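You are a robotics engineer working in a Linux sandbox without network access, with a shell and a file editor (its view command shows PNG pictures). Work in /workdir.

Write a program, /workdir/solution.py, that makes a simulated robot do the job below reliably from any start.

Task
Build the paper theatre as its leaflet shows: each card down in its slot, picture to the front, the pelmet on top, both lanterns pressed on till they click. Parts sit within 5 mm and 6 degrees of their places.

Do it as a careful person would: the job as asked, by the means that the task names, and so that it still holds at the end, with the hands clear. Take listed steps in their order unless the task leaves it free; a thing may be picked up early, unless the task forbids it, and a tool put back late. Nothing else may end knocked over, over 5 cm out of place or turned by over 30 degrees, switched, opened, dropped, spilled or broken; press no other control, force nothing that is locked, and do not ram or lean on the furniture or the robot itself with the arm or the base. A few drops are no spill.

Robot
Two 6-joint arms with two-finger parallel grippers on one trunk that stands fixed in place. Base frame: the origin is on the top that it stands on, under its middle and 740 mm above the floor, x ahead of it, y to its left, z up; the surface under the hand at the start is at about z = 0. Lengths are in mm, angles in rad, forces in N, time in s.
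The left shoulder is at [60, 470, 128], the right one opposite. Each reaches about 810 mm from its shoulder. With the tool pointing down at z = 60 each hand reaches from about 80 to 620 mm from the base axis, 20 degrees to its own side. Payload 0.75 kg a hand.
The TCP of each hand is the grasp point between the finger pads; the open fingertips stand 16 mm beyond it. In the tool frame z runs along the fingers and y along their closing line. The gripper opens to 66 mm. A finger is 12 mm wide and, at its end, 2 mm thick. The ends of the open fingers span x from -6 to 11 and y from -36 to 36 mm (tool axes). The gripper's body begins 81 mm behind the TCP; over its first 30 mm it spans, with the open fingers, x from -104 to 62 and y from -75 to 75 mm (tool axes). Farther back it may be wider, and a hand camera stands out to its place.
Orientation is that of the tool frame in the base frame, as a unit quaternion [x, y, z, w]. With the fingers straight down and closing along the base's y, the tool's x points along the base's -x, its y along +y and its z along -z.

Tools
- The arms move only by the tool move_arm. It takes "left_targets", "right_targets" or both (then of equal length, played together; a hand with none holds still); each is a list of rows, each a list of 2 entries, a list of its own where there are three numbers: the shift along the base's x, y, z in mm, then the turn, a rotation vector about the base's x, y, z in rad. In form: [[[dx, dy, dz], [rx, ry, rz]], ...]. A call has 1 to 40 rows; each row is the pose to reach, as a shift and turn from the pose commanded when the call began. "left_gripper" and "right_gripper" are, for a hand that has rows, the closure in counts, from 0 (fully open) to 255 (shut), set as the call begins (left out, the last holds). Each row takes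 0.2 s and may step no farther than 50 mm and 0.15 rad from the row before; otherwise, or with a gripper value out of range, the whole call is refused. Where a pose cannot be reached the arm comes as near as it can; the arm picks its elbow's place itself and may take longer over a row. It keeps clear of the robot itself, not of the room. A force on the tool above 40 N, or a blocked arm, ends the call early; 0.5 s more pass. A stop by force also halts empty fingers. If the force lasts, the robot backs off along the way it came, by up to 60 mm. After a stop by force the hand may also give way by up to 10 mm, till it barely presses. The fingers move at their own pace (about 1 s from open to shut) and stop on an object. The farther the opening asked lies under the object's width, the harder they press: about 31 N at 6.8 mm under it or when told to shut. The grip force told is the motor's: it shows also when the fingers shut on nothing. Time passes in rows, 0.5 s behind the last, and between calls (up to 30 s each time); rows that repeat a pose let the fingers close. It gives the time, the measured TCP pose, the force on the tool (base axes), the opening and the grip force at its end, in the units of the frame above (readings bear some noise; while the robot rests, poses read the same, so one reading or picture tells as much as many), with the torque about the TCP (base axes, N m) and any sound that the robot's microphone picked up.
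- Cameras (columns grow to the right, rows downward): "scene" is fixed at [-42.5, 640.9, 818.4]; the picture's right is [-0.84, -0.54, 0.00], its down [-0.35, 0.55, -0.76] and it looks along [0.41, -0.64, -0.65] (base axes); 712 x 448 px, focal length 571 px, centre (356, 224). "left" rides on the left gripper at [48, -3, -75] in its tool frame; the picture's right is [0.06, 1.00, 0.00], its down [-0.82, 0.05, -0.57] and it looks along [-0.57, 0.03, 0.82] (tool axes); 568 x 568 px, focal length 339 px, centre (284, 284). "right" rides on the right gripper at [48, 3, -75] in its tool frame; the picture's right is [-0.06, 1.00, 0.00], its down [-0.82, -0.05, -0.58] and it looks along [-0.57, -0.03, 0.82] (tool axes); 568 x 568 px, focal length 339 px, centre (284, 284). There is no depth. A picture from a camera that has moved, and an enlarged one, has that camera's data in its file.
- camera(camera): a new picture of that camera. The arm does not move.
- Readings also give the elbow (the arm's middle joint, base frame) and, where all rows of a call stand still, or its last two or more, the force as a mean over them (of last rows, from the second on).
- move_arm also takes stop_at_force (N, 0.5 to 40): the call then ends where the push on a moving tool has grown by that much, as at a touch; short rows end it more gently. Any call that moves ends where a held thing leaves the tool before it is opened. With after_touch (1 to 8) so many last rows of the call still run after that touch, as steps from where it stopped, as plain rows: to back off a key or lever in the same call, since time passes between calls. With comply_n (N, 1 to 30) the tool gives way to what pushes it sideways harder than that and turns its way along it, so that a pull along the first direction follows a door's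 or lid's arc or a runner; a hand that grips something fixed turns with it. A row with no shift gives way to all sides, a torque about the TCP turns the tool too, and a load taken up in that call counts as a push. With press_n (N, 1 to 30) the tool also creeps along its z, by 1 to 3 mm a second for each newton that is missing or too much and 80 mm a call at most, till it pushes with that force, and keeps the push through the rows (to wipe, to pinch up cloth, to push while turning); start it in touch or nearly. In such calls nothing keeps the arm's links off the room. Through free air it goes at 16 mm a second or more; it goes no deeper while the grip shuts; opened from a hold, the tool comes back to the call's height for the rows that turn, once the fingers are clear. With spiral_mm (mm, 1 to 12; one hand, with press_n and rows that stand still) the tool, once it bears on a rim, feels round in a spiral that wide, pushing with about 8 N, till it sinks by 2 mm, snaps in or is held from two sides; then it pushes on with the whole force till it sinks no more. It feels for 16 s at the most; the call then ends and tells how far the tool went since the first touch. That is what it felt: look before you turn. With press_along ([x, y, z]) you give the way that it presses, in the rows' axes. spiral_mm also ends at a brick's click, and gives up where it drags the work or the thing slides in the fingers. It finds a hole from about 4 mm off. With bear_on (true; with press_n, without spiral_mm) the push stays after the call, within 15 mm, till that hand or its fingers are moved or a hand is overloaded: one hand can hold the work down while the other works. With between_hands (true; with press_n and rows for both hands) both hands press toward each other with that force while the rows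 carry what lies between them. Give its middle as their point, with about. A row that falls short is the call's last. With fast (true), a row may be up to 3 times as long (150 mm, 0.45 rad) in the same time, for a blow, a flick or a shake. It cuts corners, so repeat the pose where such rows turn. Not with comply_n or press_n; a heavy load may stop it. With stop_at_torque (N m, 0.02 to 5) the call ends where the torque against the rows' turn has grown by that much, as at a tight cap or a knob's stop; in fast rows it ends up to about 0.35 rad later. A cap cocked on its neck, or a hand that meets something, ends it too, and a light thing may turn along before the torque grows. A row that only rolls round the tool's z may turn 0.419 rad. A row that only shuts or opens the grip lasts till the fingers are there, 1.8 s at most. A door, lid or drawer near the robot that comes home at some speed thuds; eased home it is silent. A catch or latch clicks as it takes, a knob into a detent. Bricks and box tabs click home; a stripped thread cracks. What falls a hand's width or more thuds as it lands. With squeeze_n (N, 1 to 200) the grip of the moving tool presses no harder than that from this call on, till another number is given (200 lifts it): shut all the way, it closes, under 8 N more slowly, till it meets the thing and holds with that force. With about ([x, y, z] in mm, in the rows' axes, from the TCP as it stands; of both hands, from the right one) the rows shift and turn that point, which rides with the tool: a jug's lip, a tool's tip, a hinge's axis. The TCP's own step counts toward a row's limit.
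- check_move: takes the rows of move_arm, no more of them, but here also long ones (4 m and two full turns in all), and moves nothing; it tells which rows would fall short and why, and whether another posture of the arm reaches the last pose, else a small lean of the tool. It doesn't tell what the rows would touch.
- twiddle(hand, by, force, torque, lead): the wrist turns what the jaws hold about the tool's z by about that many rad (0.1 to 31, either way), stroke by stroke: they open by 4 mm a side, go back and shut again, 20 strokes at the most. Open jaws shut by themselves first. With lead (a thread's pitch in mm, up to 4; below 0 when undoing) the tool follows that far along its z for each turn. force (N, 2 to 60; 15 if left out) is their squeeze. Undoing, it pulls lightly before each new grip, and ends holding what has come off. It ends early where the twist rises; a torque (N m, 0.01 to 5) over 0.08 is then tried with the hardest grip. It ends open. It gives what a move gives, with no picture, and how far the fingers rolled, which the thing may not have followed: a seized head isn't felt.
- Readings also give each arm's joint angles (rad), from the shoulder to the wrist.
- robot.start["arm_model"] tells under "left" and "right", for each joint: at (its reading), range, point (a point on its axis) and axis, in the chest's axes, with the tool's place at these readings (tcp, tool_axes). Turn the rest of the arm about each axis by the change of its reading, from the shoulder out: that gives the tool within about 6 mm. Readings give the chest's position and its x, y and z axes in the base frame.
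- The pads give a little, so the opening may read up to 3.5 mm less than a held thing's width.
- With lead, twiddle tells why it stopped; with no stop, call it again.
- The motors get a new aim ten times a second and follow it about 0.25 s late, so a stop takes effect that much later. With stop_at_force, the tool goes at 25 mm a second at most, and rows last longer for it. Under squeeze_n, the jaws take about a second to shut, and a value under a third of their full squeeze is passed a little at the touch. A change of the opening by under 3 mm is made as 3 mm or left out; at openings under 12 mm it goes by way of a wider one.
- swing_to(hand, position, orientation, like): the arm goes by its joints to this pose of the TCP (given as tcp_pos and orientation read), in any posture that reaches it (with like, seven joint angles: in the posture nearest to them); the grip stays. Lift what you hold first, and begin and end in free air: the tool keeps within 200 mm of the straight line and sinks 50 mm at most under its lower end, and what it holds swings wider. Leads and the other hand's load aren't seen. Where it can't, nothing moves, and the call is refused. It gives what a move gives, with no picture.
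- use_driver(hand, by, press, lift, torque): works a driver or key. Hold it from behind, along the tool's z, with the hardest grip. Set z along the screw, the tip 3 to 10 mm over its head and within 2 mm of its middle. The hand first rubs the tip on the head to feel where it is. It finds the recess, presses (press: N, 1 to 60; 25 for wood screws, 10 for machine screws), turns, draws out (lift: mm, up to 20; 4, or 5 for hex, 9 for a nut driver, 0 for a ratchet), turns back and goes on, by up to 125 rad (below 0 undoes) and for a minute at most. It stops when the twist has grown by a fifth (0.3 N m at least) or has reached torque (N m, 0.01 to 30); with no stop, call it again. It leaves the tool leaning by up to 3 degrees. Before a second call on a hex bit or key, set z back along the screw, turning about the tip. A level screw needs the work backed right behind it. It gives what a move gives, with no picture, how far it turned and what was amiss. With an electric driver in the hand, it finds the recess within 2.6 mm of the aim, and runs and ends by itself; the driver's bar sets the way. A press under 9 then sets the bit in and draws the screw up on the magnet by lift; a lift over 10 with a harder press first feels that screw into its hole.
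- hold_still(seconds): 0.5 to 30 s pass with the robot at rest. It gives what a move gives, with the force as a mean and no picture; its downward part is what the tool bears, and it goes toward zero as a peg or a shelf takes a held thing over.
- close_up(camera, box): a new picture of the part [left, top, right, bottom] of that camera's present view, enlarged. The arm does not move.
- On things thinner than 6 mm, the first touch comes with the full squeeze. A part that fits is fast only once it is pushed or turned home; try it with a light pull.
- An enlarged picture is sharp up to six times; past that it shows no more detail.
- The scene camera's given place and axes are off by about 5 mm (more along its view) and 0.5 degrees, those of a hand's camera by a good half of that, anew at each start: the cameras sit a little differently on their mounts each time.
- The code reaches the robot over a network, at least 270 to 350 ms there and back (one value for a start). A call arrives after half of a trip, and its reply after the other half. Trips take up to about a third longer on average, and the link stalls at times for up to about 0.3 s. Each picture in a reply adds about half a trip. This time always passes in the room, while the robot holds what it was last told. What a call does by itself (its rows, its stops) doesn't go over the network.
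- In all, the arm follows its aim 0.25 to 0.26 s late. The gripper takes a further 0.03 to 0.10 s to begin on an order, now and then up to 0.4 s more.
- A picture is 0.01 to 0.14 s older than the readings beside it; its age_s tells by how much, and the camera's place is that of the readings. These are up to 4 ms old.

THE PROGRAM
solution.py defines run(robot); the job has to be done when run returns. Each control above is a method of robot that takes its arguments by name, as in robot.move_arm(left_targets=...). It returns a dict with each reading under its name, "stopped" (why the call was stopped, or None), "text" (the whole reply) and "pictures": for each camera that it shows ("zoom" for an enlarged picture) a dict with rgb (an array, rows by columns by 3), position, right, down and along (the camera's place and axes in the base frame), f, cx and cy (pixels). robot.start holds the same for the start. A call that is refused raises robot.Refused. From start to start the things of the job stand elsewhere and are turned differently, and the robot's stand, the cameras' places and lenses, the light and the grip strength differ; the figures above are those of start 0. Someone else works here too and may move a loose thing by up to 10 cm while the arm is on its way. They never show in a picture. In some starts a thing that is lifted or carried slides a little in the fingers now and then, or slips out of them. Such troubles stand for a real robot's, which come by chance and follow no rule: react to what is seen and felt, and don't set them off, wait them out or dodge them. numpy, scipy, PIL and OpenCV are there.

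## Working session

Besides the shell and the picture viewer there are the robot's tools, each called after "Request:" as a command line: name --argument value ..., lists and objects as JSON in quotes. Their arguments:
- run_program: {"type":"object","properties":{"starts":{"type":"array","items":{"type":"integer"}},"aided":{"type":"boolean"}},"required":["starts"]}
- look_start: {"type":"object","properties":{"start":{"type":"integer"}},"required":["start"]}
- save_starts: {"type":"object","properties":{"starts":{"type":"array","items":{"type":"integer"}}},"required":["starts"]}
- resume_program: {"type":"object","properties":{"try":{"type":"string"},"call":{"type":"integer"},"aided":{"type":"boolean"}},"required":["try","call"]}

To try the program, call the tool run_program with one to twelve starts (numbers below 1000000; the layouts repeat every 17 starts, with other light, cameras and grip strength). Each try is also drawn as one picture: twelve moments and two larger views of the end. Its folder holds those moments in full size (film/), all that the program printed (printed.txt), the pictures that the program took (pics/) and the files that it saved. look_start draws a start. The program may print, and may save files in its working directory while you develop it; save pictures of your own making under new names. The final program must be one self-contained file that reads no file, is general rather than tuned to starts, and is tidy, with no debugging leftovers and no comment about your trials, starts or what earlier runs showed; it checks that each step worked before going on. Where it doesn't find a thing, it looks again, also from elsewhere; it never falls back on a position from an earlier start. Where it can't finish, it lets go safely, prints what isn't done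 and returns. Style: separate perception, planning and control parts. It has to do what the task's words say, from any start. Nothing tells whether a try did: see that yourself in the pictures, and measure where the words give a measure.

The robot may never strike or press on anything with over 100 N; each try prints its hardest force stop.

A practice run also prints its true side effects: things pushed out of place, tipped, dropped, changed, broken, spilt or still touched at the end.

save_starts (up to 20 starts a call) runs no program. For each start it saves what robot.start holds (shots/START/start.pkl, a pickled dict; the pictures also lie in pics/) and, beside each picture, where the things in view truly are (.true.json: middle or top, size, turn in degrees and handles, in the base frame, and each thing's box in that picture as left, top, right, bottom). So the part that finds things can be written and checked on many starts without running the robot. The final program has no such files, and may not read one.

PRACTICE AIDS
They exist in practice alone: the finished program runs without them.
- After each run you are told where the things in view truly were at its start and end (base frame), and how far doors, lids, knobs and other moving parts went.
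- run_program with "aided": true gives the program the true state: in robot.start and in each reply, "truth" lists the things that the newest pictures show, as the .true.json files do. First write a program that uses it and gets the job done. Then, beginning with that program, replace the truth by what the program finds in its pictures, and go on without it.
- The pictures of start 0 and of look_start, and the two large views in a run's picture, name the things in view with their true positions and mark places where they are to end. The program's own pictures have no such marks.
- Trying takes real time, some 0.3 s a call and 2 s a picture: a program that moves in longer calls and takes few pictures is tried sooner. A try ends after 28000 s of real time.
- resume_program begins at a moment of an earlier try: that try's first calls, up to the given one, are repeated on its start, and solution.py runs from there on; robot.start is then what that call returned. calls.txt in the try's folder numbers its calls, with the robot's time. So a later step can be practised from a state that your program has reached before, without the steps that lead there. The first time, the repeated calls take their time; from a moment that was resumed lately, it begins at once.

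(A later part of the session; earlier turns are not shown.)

```bash
cd /workdir && cat src/j_job.py
```

```text
# ======================================================================================================
# The job: taking each part to its place
# ======================================================================================================


class Handling:
    """One arm takes a part up, carries it and sets it down."""

    def __init__(self, crew, part, transfer):
        self.crew, self.world, self.part, self.kind, self.transfer = crew, crew.world, part, part.kind, transfer
        self.arm = crew.arms[transfer.side]
        note('plan', self.kind.name, self.arm.side, 'tilt', np.degrees(np.arccos(-self.transfer.tool(transfer.start)[2, 2])), transfer.height)

    @property
    def held(self):
        return self.arm.tool @ self.transfer.hold

    def holds(self):
        return -2.2 < self.arm.opening - self.kind.thickness < 2.5

    def over_part(self, where, gap_over):
        """The tool's pose straight above its grip on the part at this pose, with the fingertips this far over it."""
        taking = self.transfer.tool(where)
        top = self.kind.solid.moved(where).corners[:, 2].max()
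        return shifted(taking, Z * (top - apply(taking, FINGERTIP)[2] + gap_over))

    def approach(self, where, opening):
        tool = raised(self.over_part(where, 0), self.world.ceiling())
        self.crew.travel(self.arm, posture(self.arm.calibration, tool), opening, make_way=opening is not None, rest=1)

    def sight_lantern(self):
        """Makes sure from close by that the lantern is still there, and learns its place better."""
        self.arm.follow([self.over_part(self.transfer.start, 30)], rest=2)
        middle, looks = apply(self.part.pose, Z * 7), LanternView(self.arm.look())
        found, share = max((fit_resting(looks, *middle[:2], floor) for floor in self.world.floors_at(middle)),
                           key=lambda fit: fit[1])
        note('  sighted', apply(found, Z * 7) - middle, share)
        if share < 0.4 or found[:3, 2] @ self.part.pose[:3, 2] < 0.9:
            raise Trouble('a lantern is not where it was')
        self.transfer.start = found @ inverse(self.part.pose) @ self.transfer.start
        self.part.local = found

    def grasp(self, where):
        arm, transfer = self.arm, self.transfer
        arm.follow([self.over_part(where, 14)])
        if arm.lower(FINGERTIP, apply(transfer.tool(where), FINGERTIP), slack=1.3, steer=0.5) > 5:
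            raise Trouble(f'something is in the way of taking the {self.kind.name}')
        arm.grip(0, 3)
        note('gripped', arm.opening, arm.miss(transfer.tool(where), FINGERTIP) * [1, 1, 1, 57, 57, 57])
        if not self.holds():
            raise Trouble(f'the {self.kind.name} is not where it was')
        slide = gap(np.eye(4), inverse(self.held) @ where)
        transfer.hold = transfer.hold @ twist(slide * [0, 1, 1, 1, 0, 0])

    def take(self):
        self.approach(self.transfer.start, self.kind.opening)
        if self.kind is LANTERN:
            self.sight_lantern()
        self.grasp(self.transfer.start)
        self.world.things.remove(self.part)
        self.withdraw()

    def withdraw(self):
        self.arm.follow([shifted(self.arm.tool, Z * 18)], step=6, free=False, rest=0)

    def carry(self, where):
        self.approach(where, None)

    def let_go(self):
        self.arm.grip(self.kind.opening, 3)
        if self.part not in self.world.things:
            self.world.things.append(self.part)
        self.crew.rise(self.arm)

    def set_down(self, where):
        tool = self.transfer.tool(where)
        self.carry(where)
        self.arm.follow([shifted(tool, Z * (self.kind.depth + 12))], step=20)
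        self.arm.lower(FINGERTIP, apply(tool, FINGERTIP) - Z, slack=0.8, steer=0.4)
        self.let_go()

    def abandon(self):
        """Puts the part back if it is still being carried, and takes the hand away."""
        if self.part not in self.world.things and self.holds():
            self.withdraw()
            self.set_down(self.transfer.start)
        else:
            self.let_go()


class Righting(Handling):
    """Sets a lying lantern on its base, or lays it where that can be done."""

    def __init__(self, crew, part):
        transfer, self.goal = plan_righting(crew.world, crew.calibrations(), part)
        super().__init__(crew, part, transfer)
        note('righting', self.goal[:3, 3], self.goal[:3, 2])

    def carry_out(self):
        self.take()
        self.part.local = self.goal
        self.set_down(self.goal)


class Errand(Handling):
    """One arm takes a part to its place on the stage, while the other arm's camera watches."""
    attempts = 8

    def __init__(self, crew, part, place):
        self.place = place
        self.stage = crew.world.stage.pose    # as the carrying arm has it
        self.tie = np.eye(4)                  # from the watching arm's world to the carrying arm's
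        super().__init__(crew, part, plan_transfer(crew.world, crew.calibrations(), part, self.goal))
        self.viewer = crew.other(self.arm)
        self.post = self.vantage()

    @property
    def goal(self):
        return self.stage @ self.place

    @property
    def mouth(self):
        """The frame in which the part's foot is at the origin just as it begins to go in."""
        return self.goal @ pose(self.kind.foot + Z * self.kind.depth)

    @property
    def foot(self):
        return apply(self.transfer.hold, self.kind.foot)

    def progress(self):
        return apply(inverse(self.mouth) @ self.arm.tool, self.foot)

    def tool_over_goal(self, gap_under, aside=0.0):
        """The tool's pose with the part this far short of entering."""
        return self.transfer.tool(self.goal @ pose([aside, 0, self.kind.depth + gap_under]))

    def vantage(self, edges=None, **demands):
        """A posture in which the other arm sees the stage and these edges, or else the part over its place."""
        hover = self.tool_over_goal(HOVER)
        hiders = self.world.solids(self.part, self.world.stage) + hand_solids(hover, self.kind.thickness)
        edges = edges or self.kind.edges.moved(hover @ self.transfer.hold)
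        avoid = np.r_[self.transfer.placing, apply(hover @ self.transfer.hold, self.kind.solid.corners)]
        stage = apply(self.stage, STAGE.rim.points)
        for joints in vantages(self.world, self.viewer.calibration, edges, hiders, avoid, stage, **demands):
            return joints
        raise Trouble(f'the place of the {self.kind.name} cannot be watched')

    def watch(self, where):
        """The other camera's view, enlarged round the part at this pose."""
        view = self.viewer.look(apply(where, self.kind.solid.corners))
        view.camera = self.tie @ view.camera
        return view

    def hiders(self, viewer, *without):
        return self.crew.hiders(viewer, *without) + [self.kind.solid.moved(self.held)] * self.holds()

    def see_stage(self):
        """Finds the stage with the watching arm's camera."""
        if np.abs(self.viewer.joints - self.post).max() > 0.1:
            self.crew.travel(self.viewer, self.post, make_way=False)
        found, before = self.crew.stage_seen(self.viewer, self.hiders(self.viewer)), self.world.stage.pose
        if found is None:
            raise Trouble('the stage is not seen')
        self.watched, self.world.stage.local = found, level(found)
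        if np.linalg.norm(gap(before, found)[:2]) > 20:
            raise Trouble('the stage has been moved')
        self.adopt_stage(level(found))

    def confirm_stage(self):
        """Finds the stage with the carrying arm's own camera, if that sees enough of it."""
        self.own_view = self.arm.look()
        found = find_stage(self.own_view, self.stage, self.hiders(self.arm), 4)
        if found is not None:
            self.adopt_stage(found)

    def adopt_stage(self, stage):
        self.stage, self.tie = stage, stage @ inverse(self.watched)

    def adopt(self, hold, share):
        note('  held', gap(np.eye(4), inverse(self.transfer.hold) @ hold) * [1, 1, 1, 57, 57, 57], share)
        if share < 0.4:
            raise Trouble(f'the {self.kind.name} is not seen in the hand')
        self.transfer.hold = hold

    def fetch(self):
        crew, viewer, transfer = self.crew, self.viewer, self.transfer
        if apart(arm_points(viewer.calibration, self.post), transfer.taking):
            crew.travel(viewer, self.post, rest=0)
        elif not apart(arm_points(viewer.calibration, viewer.joints), np.r_[transfer.taking, transfer.placing]):
            crew.park(viewer)
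        self.take()

    def carry_out(self):
        self.fetch()
        for attempt in range(self.attempts):
            self.carry(self.goal)
            if not self.holds():
                raise Trouble(f'the {self.kind.name} has slipped from the fingers')
            self.measure()
            if self.enter(attempt):
                self.part.board, self.part.local = self.world.stage, self.place
                self.world.things.append(self.part)
                return self.finish()
            self.withdraw()
        raise Trouble(f'the {self.kind.name} does not go in')


class CardErrand(Errand):
    def carry(self, where):
        """Takes the card over everything to just before a place, where its edge shows against the board."""
        way = [self.transfer.aloft(self.held), self.transfer.aloft(where @ pose(-X * 12))]
        self.arm.follow(way, step=30, rest=2)

    def see_hold(self):
        view = self.watch(self.held)
        self.adopt(*find_held(view, self.kind, self.arm.tool, self.transfer.hold, self.crew.hiders(self.viewer)))

    def measure(self):
        """Finds the stage with both cameras, and the card in the hand."""
        arm, transfer = self.arm, self.transfer
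        transfer.hold, _ = find_plane(arm.look(), self.kind, arm.tool, transfer.hold, finger_solids(arm.tool, arm.opening))
        self.see_stage()
        arm.follow([transfer.aloft(self.goal), self.tool_over_goal(HOVER + 16)], step=15, rest=3)
        self.confirm_stage()
        self.see_hold()

    def proud(self, where):
        """How far the higher end of the card's tab is from home."""
        off = gap(self.goal, where)
        note('  home', off * [1, 1, 1, 57, 57, 57])
        return off[2] + np.linalg.norm(off[3:5]) * self.kind.tab / 2

    def work_in(self, attempt):
        """Lowers the card to its slot and, where it sticks, strokes it along the slot. Tells whether it went down."""
        arm, mouth, foot = self.arm, self.mouth, self.foot
        aside = (0, 0, 1, -1, 0, 2, -2, 0)[attempt]
        arm.trim(self.tool_over_goal(3, aside), foot, mouth[:3, 0])
        arm.lower(foot, apply(mouth, -Z * 5), slack=0.7)
        for stroke in ARM_SIGN[arm.side] * np.array([3, 3, -4, -4, 4, 4]):
            if self.progress()[2] > -3.5:
                arm.nudge(foot, mouth[:3, :3] @ [1.5 * (aside - self.progress()[0]), stroke, -0.7])
                note('    stroke', self.progress())
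        if self.progress()[2] > -3.5:
            return False
        self.push_home()
        return True

    def enter(self, attempt):
        """Tells whether the card was got into its slot."""
        if not self.work_in(attempt):
            return False
        self.see_hold()
        return self.proud(self.held) < TAB_DEPTH / 2

    def set_down(self, where):
        """Puts the card into this other slot."""
        self.place = inverse(self.stage) @ where
        self.carry(where)
        self.arm.follow([self.transfer.aloft(where), self.tool_over_goal(HOVER + 16)], step=15)
        for attempt in range(CardErrand.attempts):
            if self.work_in(attempt):
                break
            self.withdraw()
        self.let_go()

    def push_home(self):
        self.arm.lower(self.foot, apply(self.mouth, -Z * (TAB_DEPTH - 0.5)), slack=0.8, steer=0.5)

    def seen_standing(self):
        """The pose that the card is seen at, and whether it is home there."""
        hiders = self.crew.hiders(self.viewer, self.part)
        found, share = find_standing(self.watch(self.goal), self.kind, self.goal, hiders)
        note('placed', self.kind.name, gap(self.goal, found) * [1, 1, 1, 57, 57, 57], share)
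        return found, share is None or (share > 0.4 and self.proud(found) < 4.5)

    def settle(self):
        self.push_home()

    def finish(self):
        """Lets go, and settles the card again if it is not seen to be home."""
        for tries_left in (3, 2, 1, 0):
            self.let_go()
            found, home = self.seen_standing()
            if home:
                return
            if tries_left:
                self.approach(found, self.kind.opening)
                self.grasp(found)
                self.settle()
        raise Trouble(f'the {self.kind.name} does not stay in its place')


class PelmetErrand(CardErrand):
    """A curtain stands upright or leans as far as its slot lets it, so the pelmet is brought to where their tops are.
    On upright curtains it is top-heavy: it is left with a slight twist, which takes up the play in their slots."""
    attempts = 10
    TWIST = 0.05

    def __init__(self, crew, part, place):
        self.curtains = crew.world.cards[-2:]
        self.sideways = 0.0    # what the ends that did not go on tell about where the pelmet should be
        super().__init__(crew, part, place)

    def vantage(self):
        left, right = (curtain.kind.edges.moved(curtain.pose) for curtain in self.curtains)
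        azimuths = ARM_SIGN[self.viewer.side] * np.array([70, 76])
        edges = left + right + self.kind.rim.moved(self.goal @ pose(Z * 18))
        return super().vantage(edges, azimuths=azimuths, elevations=(25, 33, 42), clear=0.97)

    def curtain_tops(self):
        """Looks along the curtains. Gives how far the top of each stands behind its slot."""
        self.see_stage()
        corners = np.vstack([curtain.solid.corners for curtain in self.curtains])
        view, tops = self.viewer.look(corners, 15), []
        for curtain in self.curtains:
            near, top = self.watched @ curtain.local, curtain.kind.grips[0] + Z * 20
            found, share = find_standing(view, curtain.kind, near, self.hiders(self.viewer, curtain), reach=2)
            note('  curtain', gap(near, found) * [1, 1, 1, 57, 57, 57], share)
            if not share or share < 0.5:
                raise Trouble('a curtain is not seen in its slot')
            tops.append(apply(inverse(near) @ found, top)[0])
        note('  tops', np.array(tops))
        return np.array(tops)

    def sweep(self, reach):
        """Tips the curtains back with the pelmet's rear face, till their tops have come this far."""
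        arm, foot = self.arm, self.foot
        before = self.tool_over_goal(8, -20)
        arm.follow([before], step=10)
        arm.lower(foot, apply(self.mouth, [-19, 0, -5]), steer=0.6)
        for _ in range(8):
            left = reach - (self.kind.thickness + LEFT_CURTAIN.thickness) / 2 - self.progress()[0]
            if left < 0.4:
                break
            arm.nudge(foot, self.mouth[:3, :3] @ [min(0.8 * left + 0.3, 6), -0.5 * self.progress()[1], 0])
        note('  swept', self.progress())
        arm.follow([shifted(arm.tool, -8 * self.mouth[:3, 0]), before], step=6, free=False)

    def measure(self):
        """Finds the pelmet in the hand and the curtains' tops, and brings those into line."""
        self.place = pose(PELMET_PLACE)
        self.see_stage()
        self.arm.follow([self.tool_over_goal(HOVER + 12, -12)], step=15, rest=3)
        self.see_hold()
        left, right = self.curtain_tops()
        for reach in (3.8, 4.6, 5.4):
            if abs(left - right) > 1.2:
                self.sweep(reach)
                left, right = self.curtain_tops()
        self.place = pose(PELMET_PLACE + X * (left + right) / 2 + Y * self.sideways, turn(Z * (right - left) / CURTAIN_SPAN))
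        self.arm.follow([self.tool_over_goal(HOVER + 8)], step=15, rest=3)
        self.see_hold()

    def ends(self):
        """How far above the curtains' tops the pelmet's underside is, at the left and at the right."""
        self.see_hold()
        heights = apply(inverse(self.mouth) @ self.held, self.kind.foot + box([0], [94, -94], [0]))[:, 2]
        note('  ends', heights, self.progress())
        return heights

    def enter(self, attempt):
        """Lowers the pelmet a little over both curtains, and if both ends go on, the rest of the way."""
        arm, foot, mouth = self.arm, self.foot, self.mouth
        aside = (0, 0, 0, -0.6, 0.6)[attempt % 5]
        arm.trim(self.tool_over_goal(3, aside), foot, mouth[:3, 0], leeway=(0.012, 0.02, 0.007))
        note('AT', self.progress(), arm.miss(self.tool_over_goal(3), foot)[3:] * 57)
        arm.lower(foot, apply(mouth, [aside, 0, -4.5]), slack=0.5, steer=0.3)
        left, right = self.ends()
        if max(left, right) > -2:
            if min(left, right) < -3:
                self.sideways = np.clip(self.sideways + np.sign(left - right), -2, 2)
            return False
        self.settle()
        return max(self.ends()) < 4 - TAB_DEPTH

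    def settle(self):
        """Pushes the pelmet home, sets the curtains upright with it and twists it."""
        arm = self.arm
        self.push_home()
        self.place = pose(PELMET_PLACE)
        for _ in range(4):
            lean = self.progress()[0]
            if abs(lean) > 0.8:
                arm.sidle(-lean, self.mouth[:3, 0])
        for _ in range(3):
            arm.nudge(self.foot, self.mouth[:3, :3] @ (self.progress() * [-0.7, 0, 0]), Z * self.TWIST / 3)
            note('  twist', self.progress(), gap(self.goal, self.held)[3:] * 57, arm.read('contact_force'))

    def seen_standing(self):
        self.crew.link.call('hold_still', seconds=5)
        left, right = self.curtain_tops()
        near = self.goal @ pose(X * (left + right) / 2, turn(Z * (right - left) / CURTAIN_SPAN))
        found, share = find_standing(self.watch(near), self.kind, near, self.crew.hiders(self.viewer, self.part))
        note('placed', self.kind.name, gap(self.goal, found) * [1, 1, 1, 57, 57, 57], share)
        return found, bool(share) and share > 0.5 and self.proud(found) < 4.5 and abs(left + right) / 2 < 3.5


class LanternErrand(Errand):
    attempts = 14

    def __init__(self, crew, part, place):
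        super().__init__(crew, part, place)
        self.clicks = crew.link.clicks

    def clicked(self):
        return self.crew.link.clicks > self.clicks

    def carry(self, where):
        if np.linalg.norm(gap(self.held, where)[:2]) > 15:
            super().carry(where)
        self.arm.follow([shifted(self.transfer.tool(where), Z * 53)], step=20, rest=2)

    def see_hold(self, view):
        self.adopt(*find_held_lantern([self.own_view, view], self.arm.tool, self.transfer.hold))

    def measure(self):
        """Finds the stage with both cameras, the peg, and the lantern in the hand."""
        self.see_stage()
        self.arm.follow([self.tool_over_goal(18)], step=15, rest=3)
        self.confirm_stage()
        view = self.watch(self.goal @ pose(Z * 14))
        correction = pose(-find_peg(view, self.goal))
        self.tie, view.camera = correction @ self.tie, correction @ view.camera
        self.see_hold(view)

    def on_peg(self):
        self.own_view = self.arm.look()
        self.see_hold(self.watch(self.held))
        note('  home', self.progress())
        return np.hypot(*self.progress()[:2]) < PEG_RADIUS and self.progress()[2] < -3 and upright(self.held)

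    def enter(self, attempt):
        """Lowers the lantern to its peg, bearing on it so lightly that it does not turn in the fingers."""
        arm, foot = self.arm, self.foot
        aside = np.r_[np.zeros((3, 3)), ring(0.8, 0)[::8]][attempt % 7]
        aim = apply(self.mouth, aside + 0.3 * ARM_SIGN[arm.side] * Y)
        arm.lower(foot, aim + Z * 2.5, steer=0.5)
        for _ in range(3):
            miss = aim - apply(arm.tool, foot)
            if np.hypot(*miss[:2]) > 0.6 and miss[2] < -0.7:
                arm.nudge(foot, miss * [0.7, 0.7, 0.15])
        before = self.progress()
        arm.nudge(foot, (aim - apply(arm.tool, foot)) * [0.4, 0.4, 1] - Z * 2.5)
        note('PECK', before, self.progress(), arm.read('contact_force'))
        for _ in range(2):
            if self.progress()[2] > -1.5 and arm.bears():
                arm.nudge(foot, (aim - apply(arm.tool, foot)) * [1.5, 1.5, 0] + ARM_SIGN[arm.side] * Y)
                note('  SLIDE', self.progress(), arm.read('contact_force'))
        if self.progress()[2] > -1.5 and arm.bears():
            return False
        arm.lower(foot, aim - Z * 6, slack=0.5)
        return self.progress()[2] < -3 and self.on_peg()

    def press_home(self):
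        """Presses on the shoulders of the lantern's cap till it clicks."""
        arm = self.arm
        straddling = self.goal @ pinching(Z * 19, ARM_SIGN[arm.side], 0)
        arm.follow([shifted(straddling, Z * 32)], step=12, free=False)
        arm.follow([shifted(straddling, Z * 18)], step=12)
        arm.grip(7.5)
        arm.lower(FINGERTIP, apply(straddling, FINGERTIP), slack=0.5, steer=0.5)
        if not self.clicked():
            arm.press(FINGERTIP, apply(self.goal, Z * 13), 27)

    def finish(self):
        for _ in range(4):
            self.arm.grip(LANTERN.opening, 3)
            if self.clicked():
                return self.let_go()
            self.press_home()
        raise Trouble('a lantern does not click')
```

Request:
run_program --starts '[17,18,19,20,21,22,23,24]'

```text
start 17: the program ran to its end; ended at 1365 s after 760 calls; force stops 0; side effects: none; picture: runs/029_start17/film.png
truly, at the start (base frame, mm): flower bed card middle [234.0, 128.0, 21.0], turned -90.0 degrees; goose card middle [284.0, 58.0, 37.0], turned -90.0 degrees; owl card middle [284.0, 198.0, 40.0], turned -90.0 degrees; cake card middle [284.0, 128.0, 45.0], turned -90.0 degrees; hills card middle [339.0, 128.0, 37.0], turned -90.0 degrees; night sky card middle [406.0, 128.0, 69.0], turned -90.0 degrees; blossom tree card middle [338.0, -278.0, 57.0], turned -90.0 degrees; blossom tree card middle [341.0, -418.0, 57.0], turned -90.0 degrees; fir tree card middle [338.0, -348.0, 60.0], turned -90.0 degrees; fir tree card middle [403.0, -423.0, 60.0], turned -90.0 degrees; curtain card middle [402.0, -350.0, 71.0], turned -90.0 degrees; curtain card middle [406.0, -265.0, 71.0], turned -90.0 degrees; red pelmet middle [284.0, -348.0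, 25.0], turned -90.0 degrees; yellow lantern middle [250.0, -316.0, 27.0], turned -82.0 degrees; yellow lantern middle [245.0, -402.0, 24.0], turned 172.0 degrees; spacer strip middle [362.0, 450.0, 15.0], turned -90.0 degrees
truly, at the end (base frame, mm): flower bed card middle [262.0, -108.0, 27.0], turned -90.0 degrees; goose card middle [286.0, -84.0, 43.0], turned -90.0 degrees; owl card middle [286.0, -134.0, 46.0], turned -90.0 degrees; cake card middle [310.0, -109.0, 51.0], turned -90.0 degrees; hills card middle [334.0, -109.0, 43.0], turned -90.0 degrees; night sky card middle [355.0, -109.0, 75.0], turned -90.0 degrees; blossom tree card middle [286.0, -39.0, 63.0], turned -90.0 degrees; blossom tree card middle [285.0, -178.0, 63.0], turned -90.0 degrees; fir tree card middle [310.0, -59.0, 66.0], turned -90.0 degrees; fir tree card middle [310.0, -159.0, 66.0], turned -90.0 degrees; curtain card middle [238.0, -33.0, 77.0], turned -90.0 degrees; curtain card middle [238.0, -183.0, 77.0], turned -90.0 degrees; red pelmet middle [239.0, -110.0, 153.0], turned -89.0 degrees; yellow lantern middle [238.0, -142.0, 33.0], turned -86.0 degrees; theatre stage middle [298.0, -109.0, 15.0], turned -90.0 degrees; paper rosette middle [224.0, 315.0, 11.0], turned -90.0 degrees
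The theatre is built.

start 18: the program ran to its end; ended at 1187 s after 703 calls; force stops 0; side effects: none; picture: runs/029_start18/film.png
truly, at the start (base frame, mm): flower bed card middle [234.0, 128.0, 21.0], turned -90.0 degrees; goose card middle [284.0, 58.0, 37.0], turned -90.0 degrees; owl card middle [284.0, 198.0, 40.0], turned -90.0 degrees; cake card middle [284.0, 128.0, 45.0], turned -90.0 degrees; hills card middle [339.0, 128.0, 37.0], turned -90.0 degrees; night sky card middle [406.0, 128.0, 69.0], turned -90.0 degrees; blossom tree card middle [337.0, -278.0, 57.0], turned -90.0 degrees; blossom tree card middle [341.0, -418.0, 57.0], turned -90.0 degrees; fir tree card middle [337.0, -348.0, 60.0], turned -90.0 degrees; fir tree card middle [402.0, -423.0, 60.0], turned -90.0 degrees; curtain card middle [402.0, -351.0, 71.0], turned -90.0 degrees; curtain card middle [406.0, -265.0, 71.0], turned -90.0 degrees; red pelmet middle [284.0, -348.0, 25.0], turned -90.0 degrees; yellow lantern middle [233.0, -327.0, 27.0], turned -102.0 degrees; yellow lantern middle [250.0, -391.0, 27.0], turned -97.0 degrees; theatre stage middle [299.0, -110.0, 15.0], turned -90.0 degrees
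truly, at the end (base frame, mm): flower bed card middle [262.0, -111.0, 27.0], turned -89.0 degrees; goose card middle [286.0, -85.0, 43.0], turned -89.0 degrees; owl card middle [286.0, -135.0, 46.0], turned -90.0 degrees; cake card middle [310.0, -110.0, 51.0], turned -90.0 degrees; hills card middle [334.0, -110.0, 43.0], turned -89.0 degrees; night sky card middle [358.0, -109.0, 75.0], turned -89.0 degrees; blossom tree card middle [283.0, -40.0, 63.0], turned -89.0 degrees; blossom tree card middle [286.0, -180.0, 63.0], turned -89.0 degrees; fir tree card middle [309.0, -60.0, 66.0], turned -89.0 degrees; fir tree card middle [310.0, -161.0, 66.0], turned -89.0 degrees; curtain card middle [236.0, -35.0, 77.0], turned -89.0 degrees; curtain card middle [238.0, -186.0, 77.0], turned -89.0 degrees; red pelmet middle [236.0, -110.0, 153.0], turned -89.0 degrees; yellow lantern middle [238.0, -77.0, 33.0], turned -43.0 degrees; yellow lantern middle [238.0, -145.0, 33.0], turned -17.0 degrees; theatre stage middle [298.0, -110.0, 15.0], turned -89.0 degrees
The theatre is built.

start 19: the program ran to its end; ended at 439 s after 162 calls; force stops 0; side effects: none; picture: runs/029_start19/film.png
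truly, at the start (base frame, mm): flower bed card middle [234.0, 178.0, 21.0], turned -90.0 degrees; goose card middle [284.0, 108.0, 37.0], turned -90.0 degrees; owl card middle [284.0, 248.0, 40.0], turned -90.0 degrees; cake card middle [284.0, 178.0, 45.0], turned -90.0 degrees; hills card middle [339.0, 178.0, 37.0], turned -90.0 degrees; night sky card middle [406.0, 178.0, 69.0], turned -90.0 degrees; blossom tree card middle [338.0, -228.0, 57.0], turned -90.0 degrees; blossom tree card middle [341.0, -368.0, 57.0], turned -90.0 degrees; fir tree card middle [338.0, -298.0, 60.0], turned -90.0 degrees; fir tree card middle [403.0, -373.0, 60.0], turned -90.0 degrees; curtain card middle [402.0, -300.0, 71.0], turned -90.0 degrees; curtain card middle [406.0, -215.0, 71.0], turned -90.0 degrees; red pelmet middle [284.0, -298.0, 25.0], turned -90.0 degrees; yellow lantern middle [223.0, -253.0, 24.0], turned -69.0 degrees; yellow lantern middle [234.0, -376.0, 27.0], turned -82.0 degrees; theatre stage middle [299.0, -60.0, 15.0], turned -90.0 degrees
truly, at the end (base frame, mm): flower bed card middle [234.0, 178.0, 21.0], turned -90.0 degrees; goose card middle [284.0, 108.0, 37.0], turned -90.0 degrees; owl card middle [284.0, 248.0, 40.0], turned -90.0 degrees; cake card middle [284.0, 178.0, 45.0], turned -90.0 degrees; hills card middle [339.0, 178.0, 37.0], turned -90.0 degrees; night sky card middle [406.0, 178.0, 69.0], turned -90.0 degrees; blossom tree card middle [338.0, -228.0, 57.0], turned -90.0 degrees; blossom tree card middle [341.0, -368.0, 57.0], turned -90.0 degrees; fir tree card middle [338.0, -298.0, 60.0], turned -90.0 degrees; fir tree card middle [403.0, -373.0, 60.0], turned -90.0 degrees; curtain card middle [402.0, -300.0,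 71.0], turned -90.0 degrees; curtain card middle [406.0, -215.0, 71.0], turned -90.0 degrees; red pelmet middle [284.0, -298.0, 25.0], turned -90.0 degrees; yellow lantern middle [223.0, -253.0, 24.0], turned -69.0 degrees; yellow lantern middle [239.0, -26.0, 33.0], turned -28.0 degrees; theatre stage middle [299.0, -60.0, 15.0], turned -90.0 degrees
Stopped: a lantern is not where it was. Not done: lantern, flower bed, goose, owl, cake, hills, fir tree, fir tree, blossom tree, blossom tree, night sky, left curtain, right curtain, pelmet.

start 20: the program ran to its end; ended at 1286 s after 765 calls; force stops 0; side effects: none; picture: runs/029_start20/film.png
truly, at the start (base frame, mm): flower bed card middle [184.0, 128.0, 21.0], turned -90.0 degrees; goose card middle [234.0, 58.0, 37.0], turned -90.0 degrees; owl card middle [234.0, 198.0, 40.0], turned -90.0 degrees; cake card middle [234.0, 128.0, 45.0], turned -90.0 degrees; hills card middle [289.0, 128.0, 37.0], turned -90.0 degrees; night sky card middle [356.0, 128.0, 69.0], turned -90.0 degrees; blossom tree card middle [287.0, -278.0, 57.0], turned -90.0 degrees; blossom tree card middle [291.0, -418.0, 57.0], turned -90.0 degrees; fir tree card middle [287.0, -348.0, 60.0], turned -90.0 degrees; fir tree card middle [352.0, -423.0, 60.0], turned -90.0 degrees; curtain card middle [352.0, -351.0, 71.0], turned -90.0 degrees; curtain card middle [356.0, -265.0, 71.0], turned -90.0 degrees; red pelmet middle [234.0, -348.0, 25.0], turned -90.0 degrees; yellow lantern middle [190.0, -290.0, 27.0], turned -98.0 degrees; yellow lantern middle [193.0, -354.0, 27.0], turned -86.0 degrees; album leaflet middle [563.0, 550.0, 133.0], turned -90.0 degrees
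truly, at the end (base frame, mm): flower bed card middle [214.0, -111.0, 27.0], turned -91.0 degrees; owl card middle [237.0, -137.0, 46.0], turned -91.0 degrees; cake card middle [262.0, -112.0, 51.0], turned -91.0 degrees; hills card middle [286.0, -113.0, 43.0], turned -91.0 degrees; night sky card middle [282.0, 118.0, 18.0], turned -84.0 degrees; blossom tree card middle [239.0, -42.0, 63.0], turned -91.0 degrees; blossom tree card middle [236.0, -182.0, 63.0], turned -91.0 degrees; fir tree card middle [263.0, -62.0, 66.0], turned -91.0 degrees; fir tree card middle [261.0, -163.0, 66.0], turned -91.0 degrees; curtain card middle [352.0, -351.0, 71.0], turned -90.0 degrees; curtain card middle [356.0, -265.0, 71.0], turned -90.0 degrees; red pelmet middle [234.0, -348.0, 25.0], turned -90.0 degrees; yellow lantern middle [189.0, -145.0, 33.0], turned -82.0 degrees; yellow lantern middle [191.0, -77.0, 33.0], turned 5.0 degrees; album front cover middle [262.0, 350.0, 18.0], turned -90.0 degrees; green album page middle [350.0, 345.0, 16.0], turned -90.0 degrees
Stopped: the night sky is no longer in its slot. Not done: night sky, left curtain, right curtain, pelmet.

start 21: the program ran to its end; ended at 1401 s after 777 calls; force stops 0; side effects: none; picture: runs/029_start21/film.png
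truly, at the start (base frame, mm): flower bed card middle [184.0, 78.0, 21.0], turned -90.0 degrees; goose card middle [234.0, 8.0, 37.0], turned -90.0 degrees; owl card middle [234.0, 148.0, 40.0], turned -90.0 degrees; cake card middle [234.0, 78.0, 45.0], turned -90.0 degrees; hills card middle [289.0, 78.0, 37.0], turned -90.0 degrees; night sky card middle [356.0, 78.0, 69.0], turned -90.0 degrees; blossom tree card middle [288.0, -328.0, 57.0], turned -90.0 degrees; blossom tree card middle [291.0, -468.0, 57.0], turned -90.0 degrees; fir tree card middle [288.0, -398.0, 60.0], turned -90.0 degrees; fir tree card middle [353.0, -473.0, 60.0], turned -90.0 degrees; curtain card middle [352.0, -400.0, 71.0], turned -90.0 degrees; curtain card middle [356.0, -315.0, 71.0], turned -90.0 degrees; red pelmet middle [234.0, -398.0, 25.0], turned -90.0 degrees; yellow lantern middle [187.0, -350.0, 27.0], turned -111.0 degrees; yellow lantern middle [188.0, -436.0, 24.0], turned 177.0 degrees; album leaflet middle [563.0, 500.0, 133.0], turned -90.0 degrees
truly, at the end (base frame, mm): flower bed card middle [211.0, -166.0, 27.0], turned -90.0 degrees; goose card middle [235.0, -141.0, 43.0], turned -90.0 degrees; owl card middle [235.0, -191.0, 46.0], turned -90.0 degrees; cake card middle [259.0, -166.0, 51.0], turned -90.0 degrees; hills card middle [282.0, -166.0, 43.0], turned -90.0 degrees; night sky card middle [304.0, -167.0, 75.0], turned -90.0 degrees; blossom tree card middle [235.0, -96.0, 63.0], turned -90.0 degrees; blossom tree card middle [234.0, -236.0, 63.0], turned -90.0 degrees; fir tree card middle [259.0, -116.0, 66.0], turned -90.0 degrees; fir tree card middle [258.0, -217.0, 66.0], turned -90.0 degrees; curtain card middle [187.0, -90.0,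 77.0], turned -89.0 degrees; curtain card middle [187.0, -241.0, 77.0], turned -90.0 degrees; red pelmet middle [187.0, -167.0, 153.0], turned -89.0 degrees; yellow lantern middle [186.0, -200.0, 33.0], turned 151.0 degrees; theatre stage middle [247.0, -166.0, 15.0], turned -90.0 degrees; paper rosette middle [174.0, 265.0, 11.0], turned -90.0 degrees
The theatre is built.

start 22: the program ran to its end; ended at 1061 s after 614 calls; force stops 0; side effects: none; picture: runs/029_start22/film.png
truly, at the start (base frame, mm): flower bed card middle [184.0, 178.0, 21.0], turned -90.0 degrees; goose card middle [234.0, 108.0, 37.0], turned -90.0 degrees; owl card middle [234.0, 248.0, 40.0], turned -90.0 degrees; cake card middle [234.0, 178.0, 45.0], turned -90.0 degrees; hills card middle [289.0, 178.0, 37.0], turned -90.0 degrees; night sky card middle [356.0, 178.0, 69.0], turned -90.0 degrees; blossom tree card middle [288.0, -228.0, 57.0], turned -90.0 degrees; blossom tree card middle [291.0, -368.0, 57.0], turned -90.0 degrees; fir tree card middle [288.0, -298.0, 60.0], turned -90.0 degrees; fir tree card middle [353.0, -373.0, 60.0], turned -90.0 degrees; curtain card middle [352.0, -300.0, 71.0], turned -90.0 degrees; curtain card middle [356.0, -215.0, 71.0], turned -90.0 degrees; red pelmet middle [234.0, -298.0, 25.0], turned -90.0 degrees; yellow lantern middle [190.0, -292.0, 27.0], turned -97.0 degrees; yellow lantern middle [194.0, -351.0, 27.0], turned -102.0 degrees; green album page middle [350.0, 395.0, 16.0], turned -90.0 degrees
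truly, at the end (base frame, mm): flower bed card middle [212.0, -52.0, 27.0], turned -90.0 degrees; goose card middle [236.0, -26.0, 43.0], turned -90.0 degrees; owl card middle [238.0, -76.0, 46.0], turned -90.0 degrees; cake card middle [260.0, -51.0, 51.0], turned -90.0 degrees; hills card middle [284.0, -52.0, 43.0], turned -90.0 degrees; night sky card middle [310.0, -51.0, 75.0], turned -90.0 degrees; blossom tree card middle [236.0, 19.0, 63.0], turned -90.0 degrees; blossom tree card middle [236.0, -121.0, 63.0], turned -90.0 degrees; fir tree card middle [260.0, -2.0, 66.0], turned -90.0 degrees; fir tree card middle [260.0, -102.0, 66.0], turned -90.0 degrees; curtain card middle [189.0, 24.0, 77.0], turned -89.0 degrees; curtain card middle [190.0, -127.0, 77.0], turned -90.0 degrees; red pelmet middle [190.0, -52.0, 153.0], turned -89.0 degrees; yellow lantern middle [188.0, -17.0, 33.0], turned -52.0 degrees; yellow lantern middle [188.0, -85.0, 33.0], turned -40.0 degrees; theatre stage middle [248.0, -51.0, 15.0], turned -90.0 degrees
The theatre is built.

start 23: the program ran to its end; ended at 1283 s after 733 calls; force stops 0; side effects: none; picture: runs/029_start23/film.png
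truly, at the start (base frame, mm): flower bed card middle [234.0, 78.0, 21.0], turned -90.0 degrees; goose card middle [284.0, 8.0, 37.0], turned -90.0 degrees; owl card middle [284.0, 148.0, 40.0], turned -90.0 degrees; cake card middle [284.0, 78.0, 45.0], turned -90.0 degrees; hills card middle [339.0, 78.0, 37.0], turned -90.0 degrees; night sky card middle [406.0, 78.0, 69.0], turned -90.0 degrees; blossom tree card middle [337.0, -328.0, 57.0], turned -90.0 degrees; blossom tree card middle [341.0, -468.0, 57.0], turned -90.0 degrees; fir tree card middle [337.0, -398.0, 60.0], turned -90.0 degrees; fir tree card middle [402.0, -473.0, 60.0], turned -90.0 degrees; curtain card middle [402.0, -401.0, 71.0], turned -90.0 degrees; curtain card middle [406.0, -315.0, 71.0], turned -90.0 degrees; red pelmet middle [284.0, -398.0, 25.0], turned -90.0 degrees; yellow lantern middle [236.0, -361.0, 27.0], turned -95.0 degrees; yellow lantern middle [241.0, -460.0, 27.0], turned -109.0 degrees; spacer strip middle [362.0, 450.0, 15.0], turned -90.0 degrees
truly, at the end (base frame, mm): flower bed card middle [262.0, -160.0, 27.0], turned -89.0 degrees; goose card middle [286.0, -134.0, 43.0], turned -89.0 degrees; owl card middle [287.0, -184.0, 46.0], turned -89.0 degrees; cake card middle [310.0, -159.0, 51.0], turned -89.0 degrees; hills card middle [335.0, -158.0, 43.0], turned -89.0 degrees; night sky card middle [356.0, -158.0, 75.0], turned -89.0 degrees; blossom tree card middle [285.0, -89.0, 63.0], turned -89.0 degrees; blossom tree card middle [288.0, -229.0, 63.0], turned -89.0 degrees; fir tree card middle [309.0, -109.0, 66.0], turned -88.0 degrees; fir tree card middle [312.0, -208.0, 66.0], turned -88.0 degrees; curtain card middle [237.0, -85.0, 77.0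], turned -88.0 degrees; curtain card middle [242.0, -235.0, 77.0], turned -88.0 degrees; red pelmet middle [240.0, -161.0, 153.0], turned -88.0 degrees; yellow lantern middle [238.0, -126.0, 33.0], turned -28.0 degrees; yellow lantern middle [239.0, -194.0, 33.0], turned -12.0 degrees; theatre stage middle [299.0, -159.0, 15.0], turned -89.0 degrees
The theatre is built.

start 24: the program ran to its end; ended at 1116 s after 659 calls; force stops 0; side effects: none; picture: runs/029_start24/film.png
truly, at the start (base frame, mm): flower bed card middle [234.0, 178.0, 21.0], turned -90.0 degrees; goose card middle [284.0, 108.0, 37.0], turned -90.0 degrees; owl card middle [284.0, 248.0, 40.0], turned -90.0 degrees; cake card middle [284.0, 178.0, 45.0], turned -90.0 degrees; hills card middle [339.0, 178.0, 37.0], turned -90.0 degrees; night sky card middle [406.0, 178.0, 69.0], turned -90.0 degrees; blossom tree card middle [337.0, -228.0, 57.0], turned -90.0 degrees; blossom tree card middle [341.0, -368.0, 57.0], turned -90.0 degrees; fir tree card middle [337.0, -298.0, 60.0], turned -90.0 degrees; fir tree card middle [402.0, -373.0, 60.0], turned -90.0 degrees; curtain card middle [402.0, -301.0, 71.0], turned -90.0 degrees; curtain card middle [406.0, -215.0, 71.0], turned -90.0 degrees; red pelmet middle [284.0, -298.0, 25.0], turned -90.0 degrees; yellow lantern middle [247.0, -285.0, 27.0], turned -101.0 degrees; yellow lantern middle [232.0, -362.0, 27.0], turned -85.0 degrees; theatre stage middle [299.0, -60.0, 15.0], turned -90.0 degrees
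truly, at the end (base frame, mm): flower bed card middle [262.0, -55.0, 27.0], turned -90.0 degrees; goose card middle [287.0, -31.0, 43.0], turned -90.0 degrees; owl card middle [286.0, -81.0, 46.0], turned -90.0 degrees; cake card middle [310.0, -56.0, 51.0], turned -90.0 degrees; hills card middle [335.0, -56.0, 43.0], turned -90.0 degrees; night sky card middle [356.0, -56.0, 75.0], turned -90.0 degrees; blossom tree card middle [287.0, 15.0, 63.0], turned -90.0 degrees; blossom tree card middle [286.0, -126.0, 63.0], turned -90.0 degrees; fir tree card middle [311.0, -6.0, 66.0], turned -90.0 degrees; fir tree card middle [310.0, -106.0, 66.0], turned -90.0 degrees; curtain card middle [239.0, 20.0, 77.0], turned -89.0 degrees; curtain card middle [240.0, -131.0, 77.0], turned -90.0 degrees; red pelmet middle [241.0, -56.0, 153.0], turned -89.0 degrees; yellow lantern middle [239.0, -22.0, 33.0], turned -7.0 degrees; yellow lantern middle [238.0, -90.0, 33.0], turned -27.0 degrees; theatre stage middle [298.0, -56.0, 15.0], turned -90.0 degrees
The theatre is built.
```

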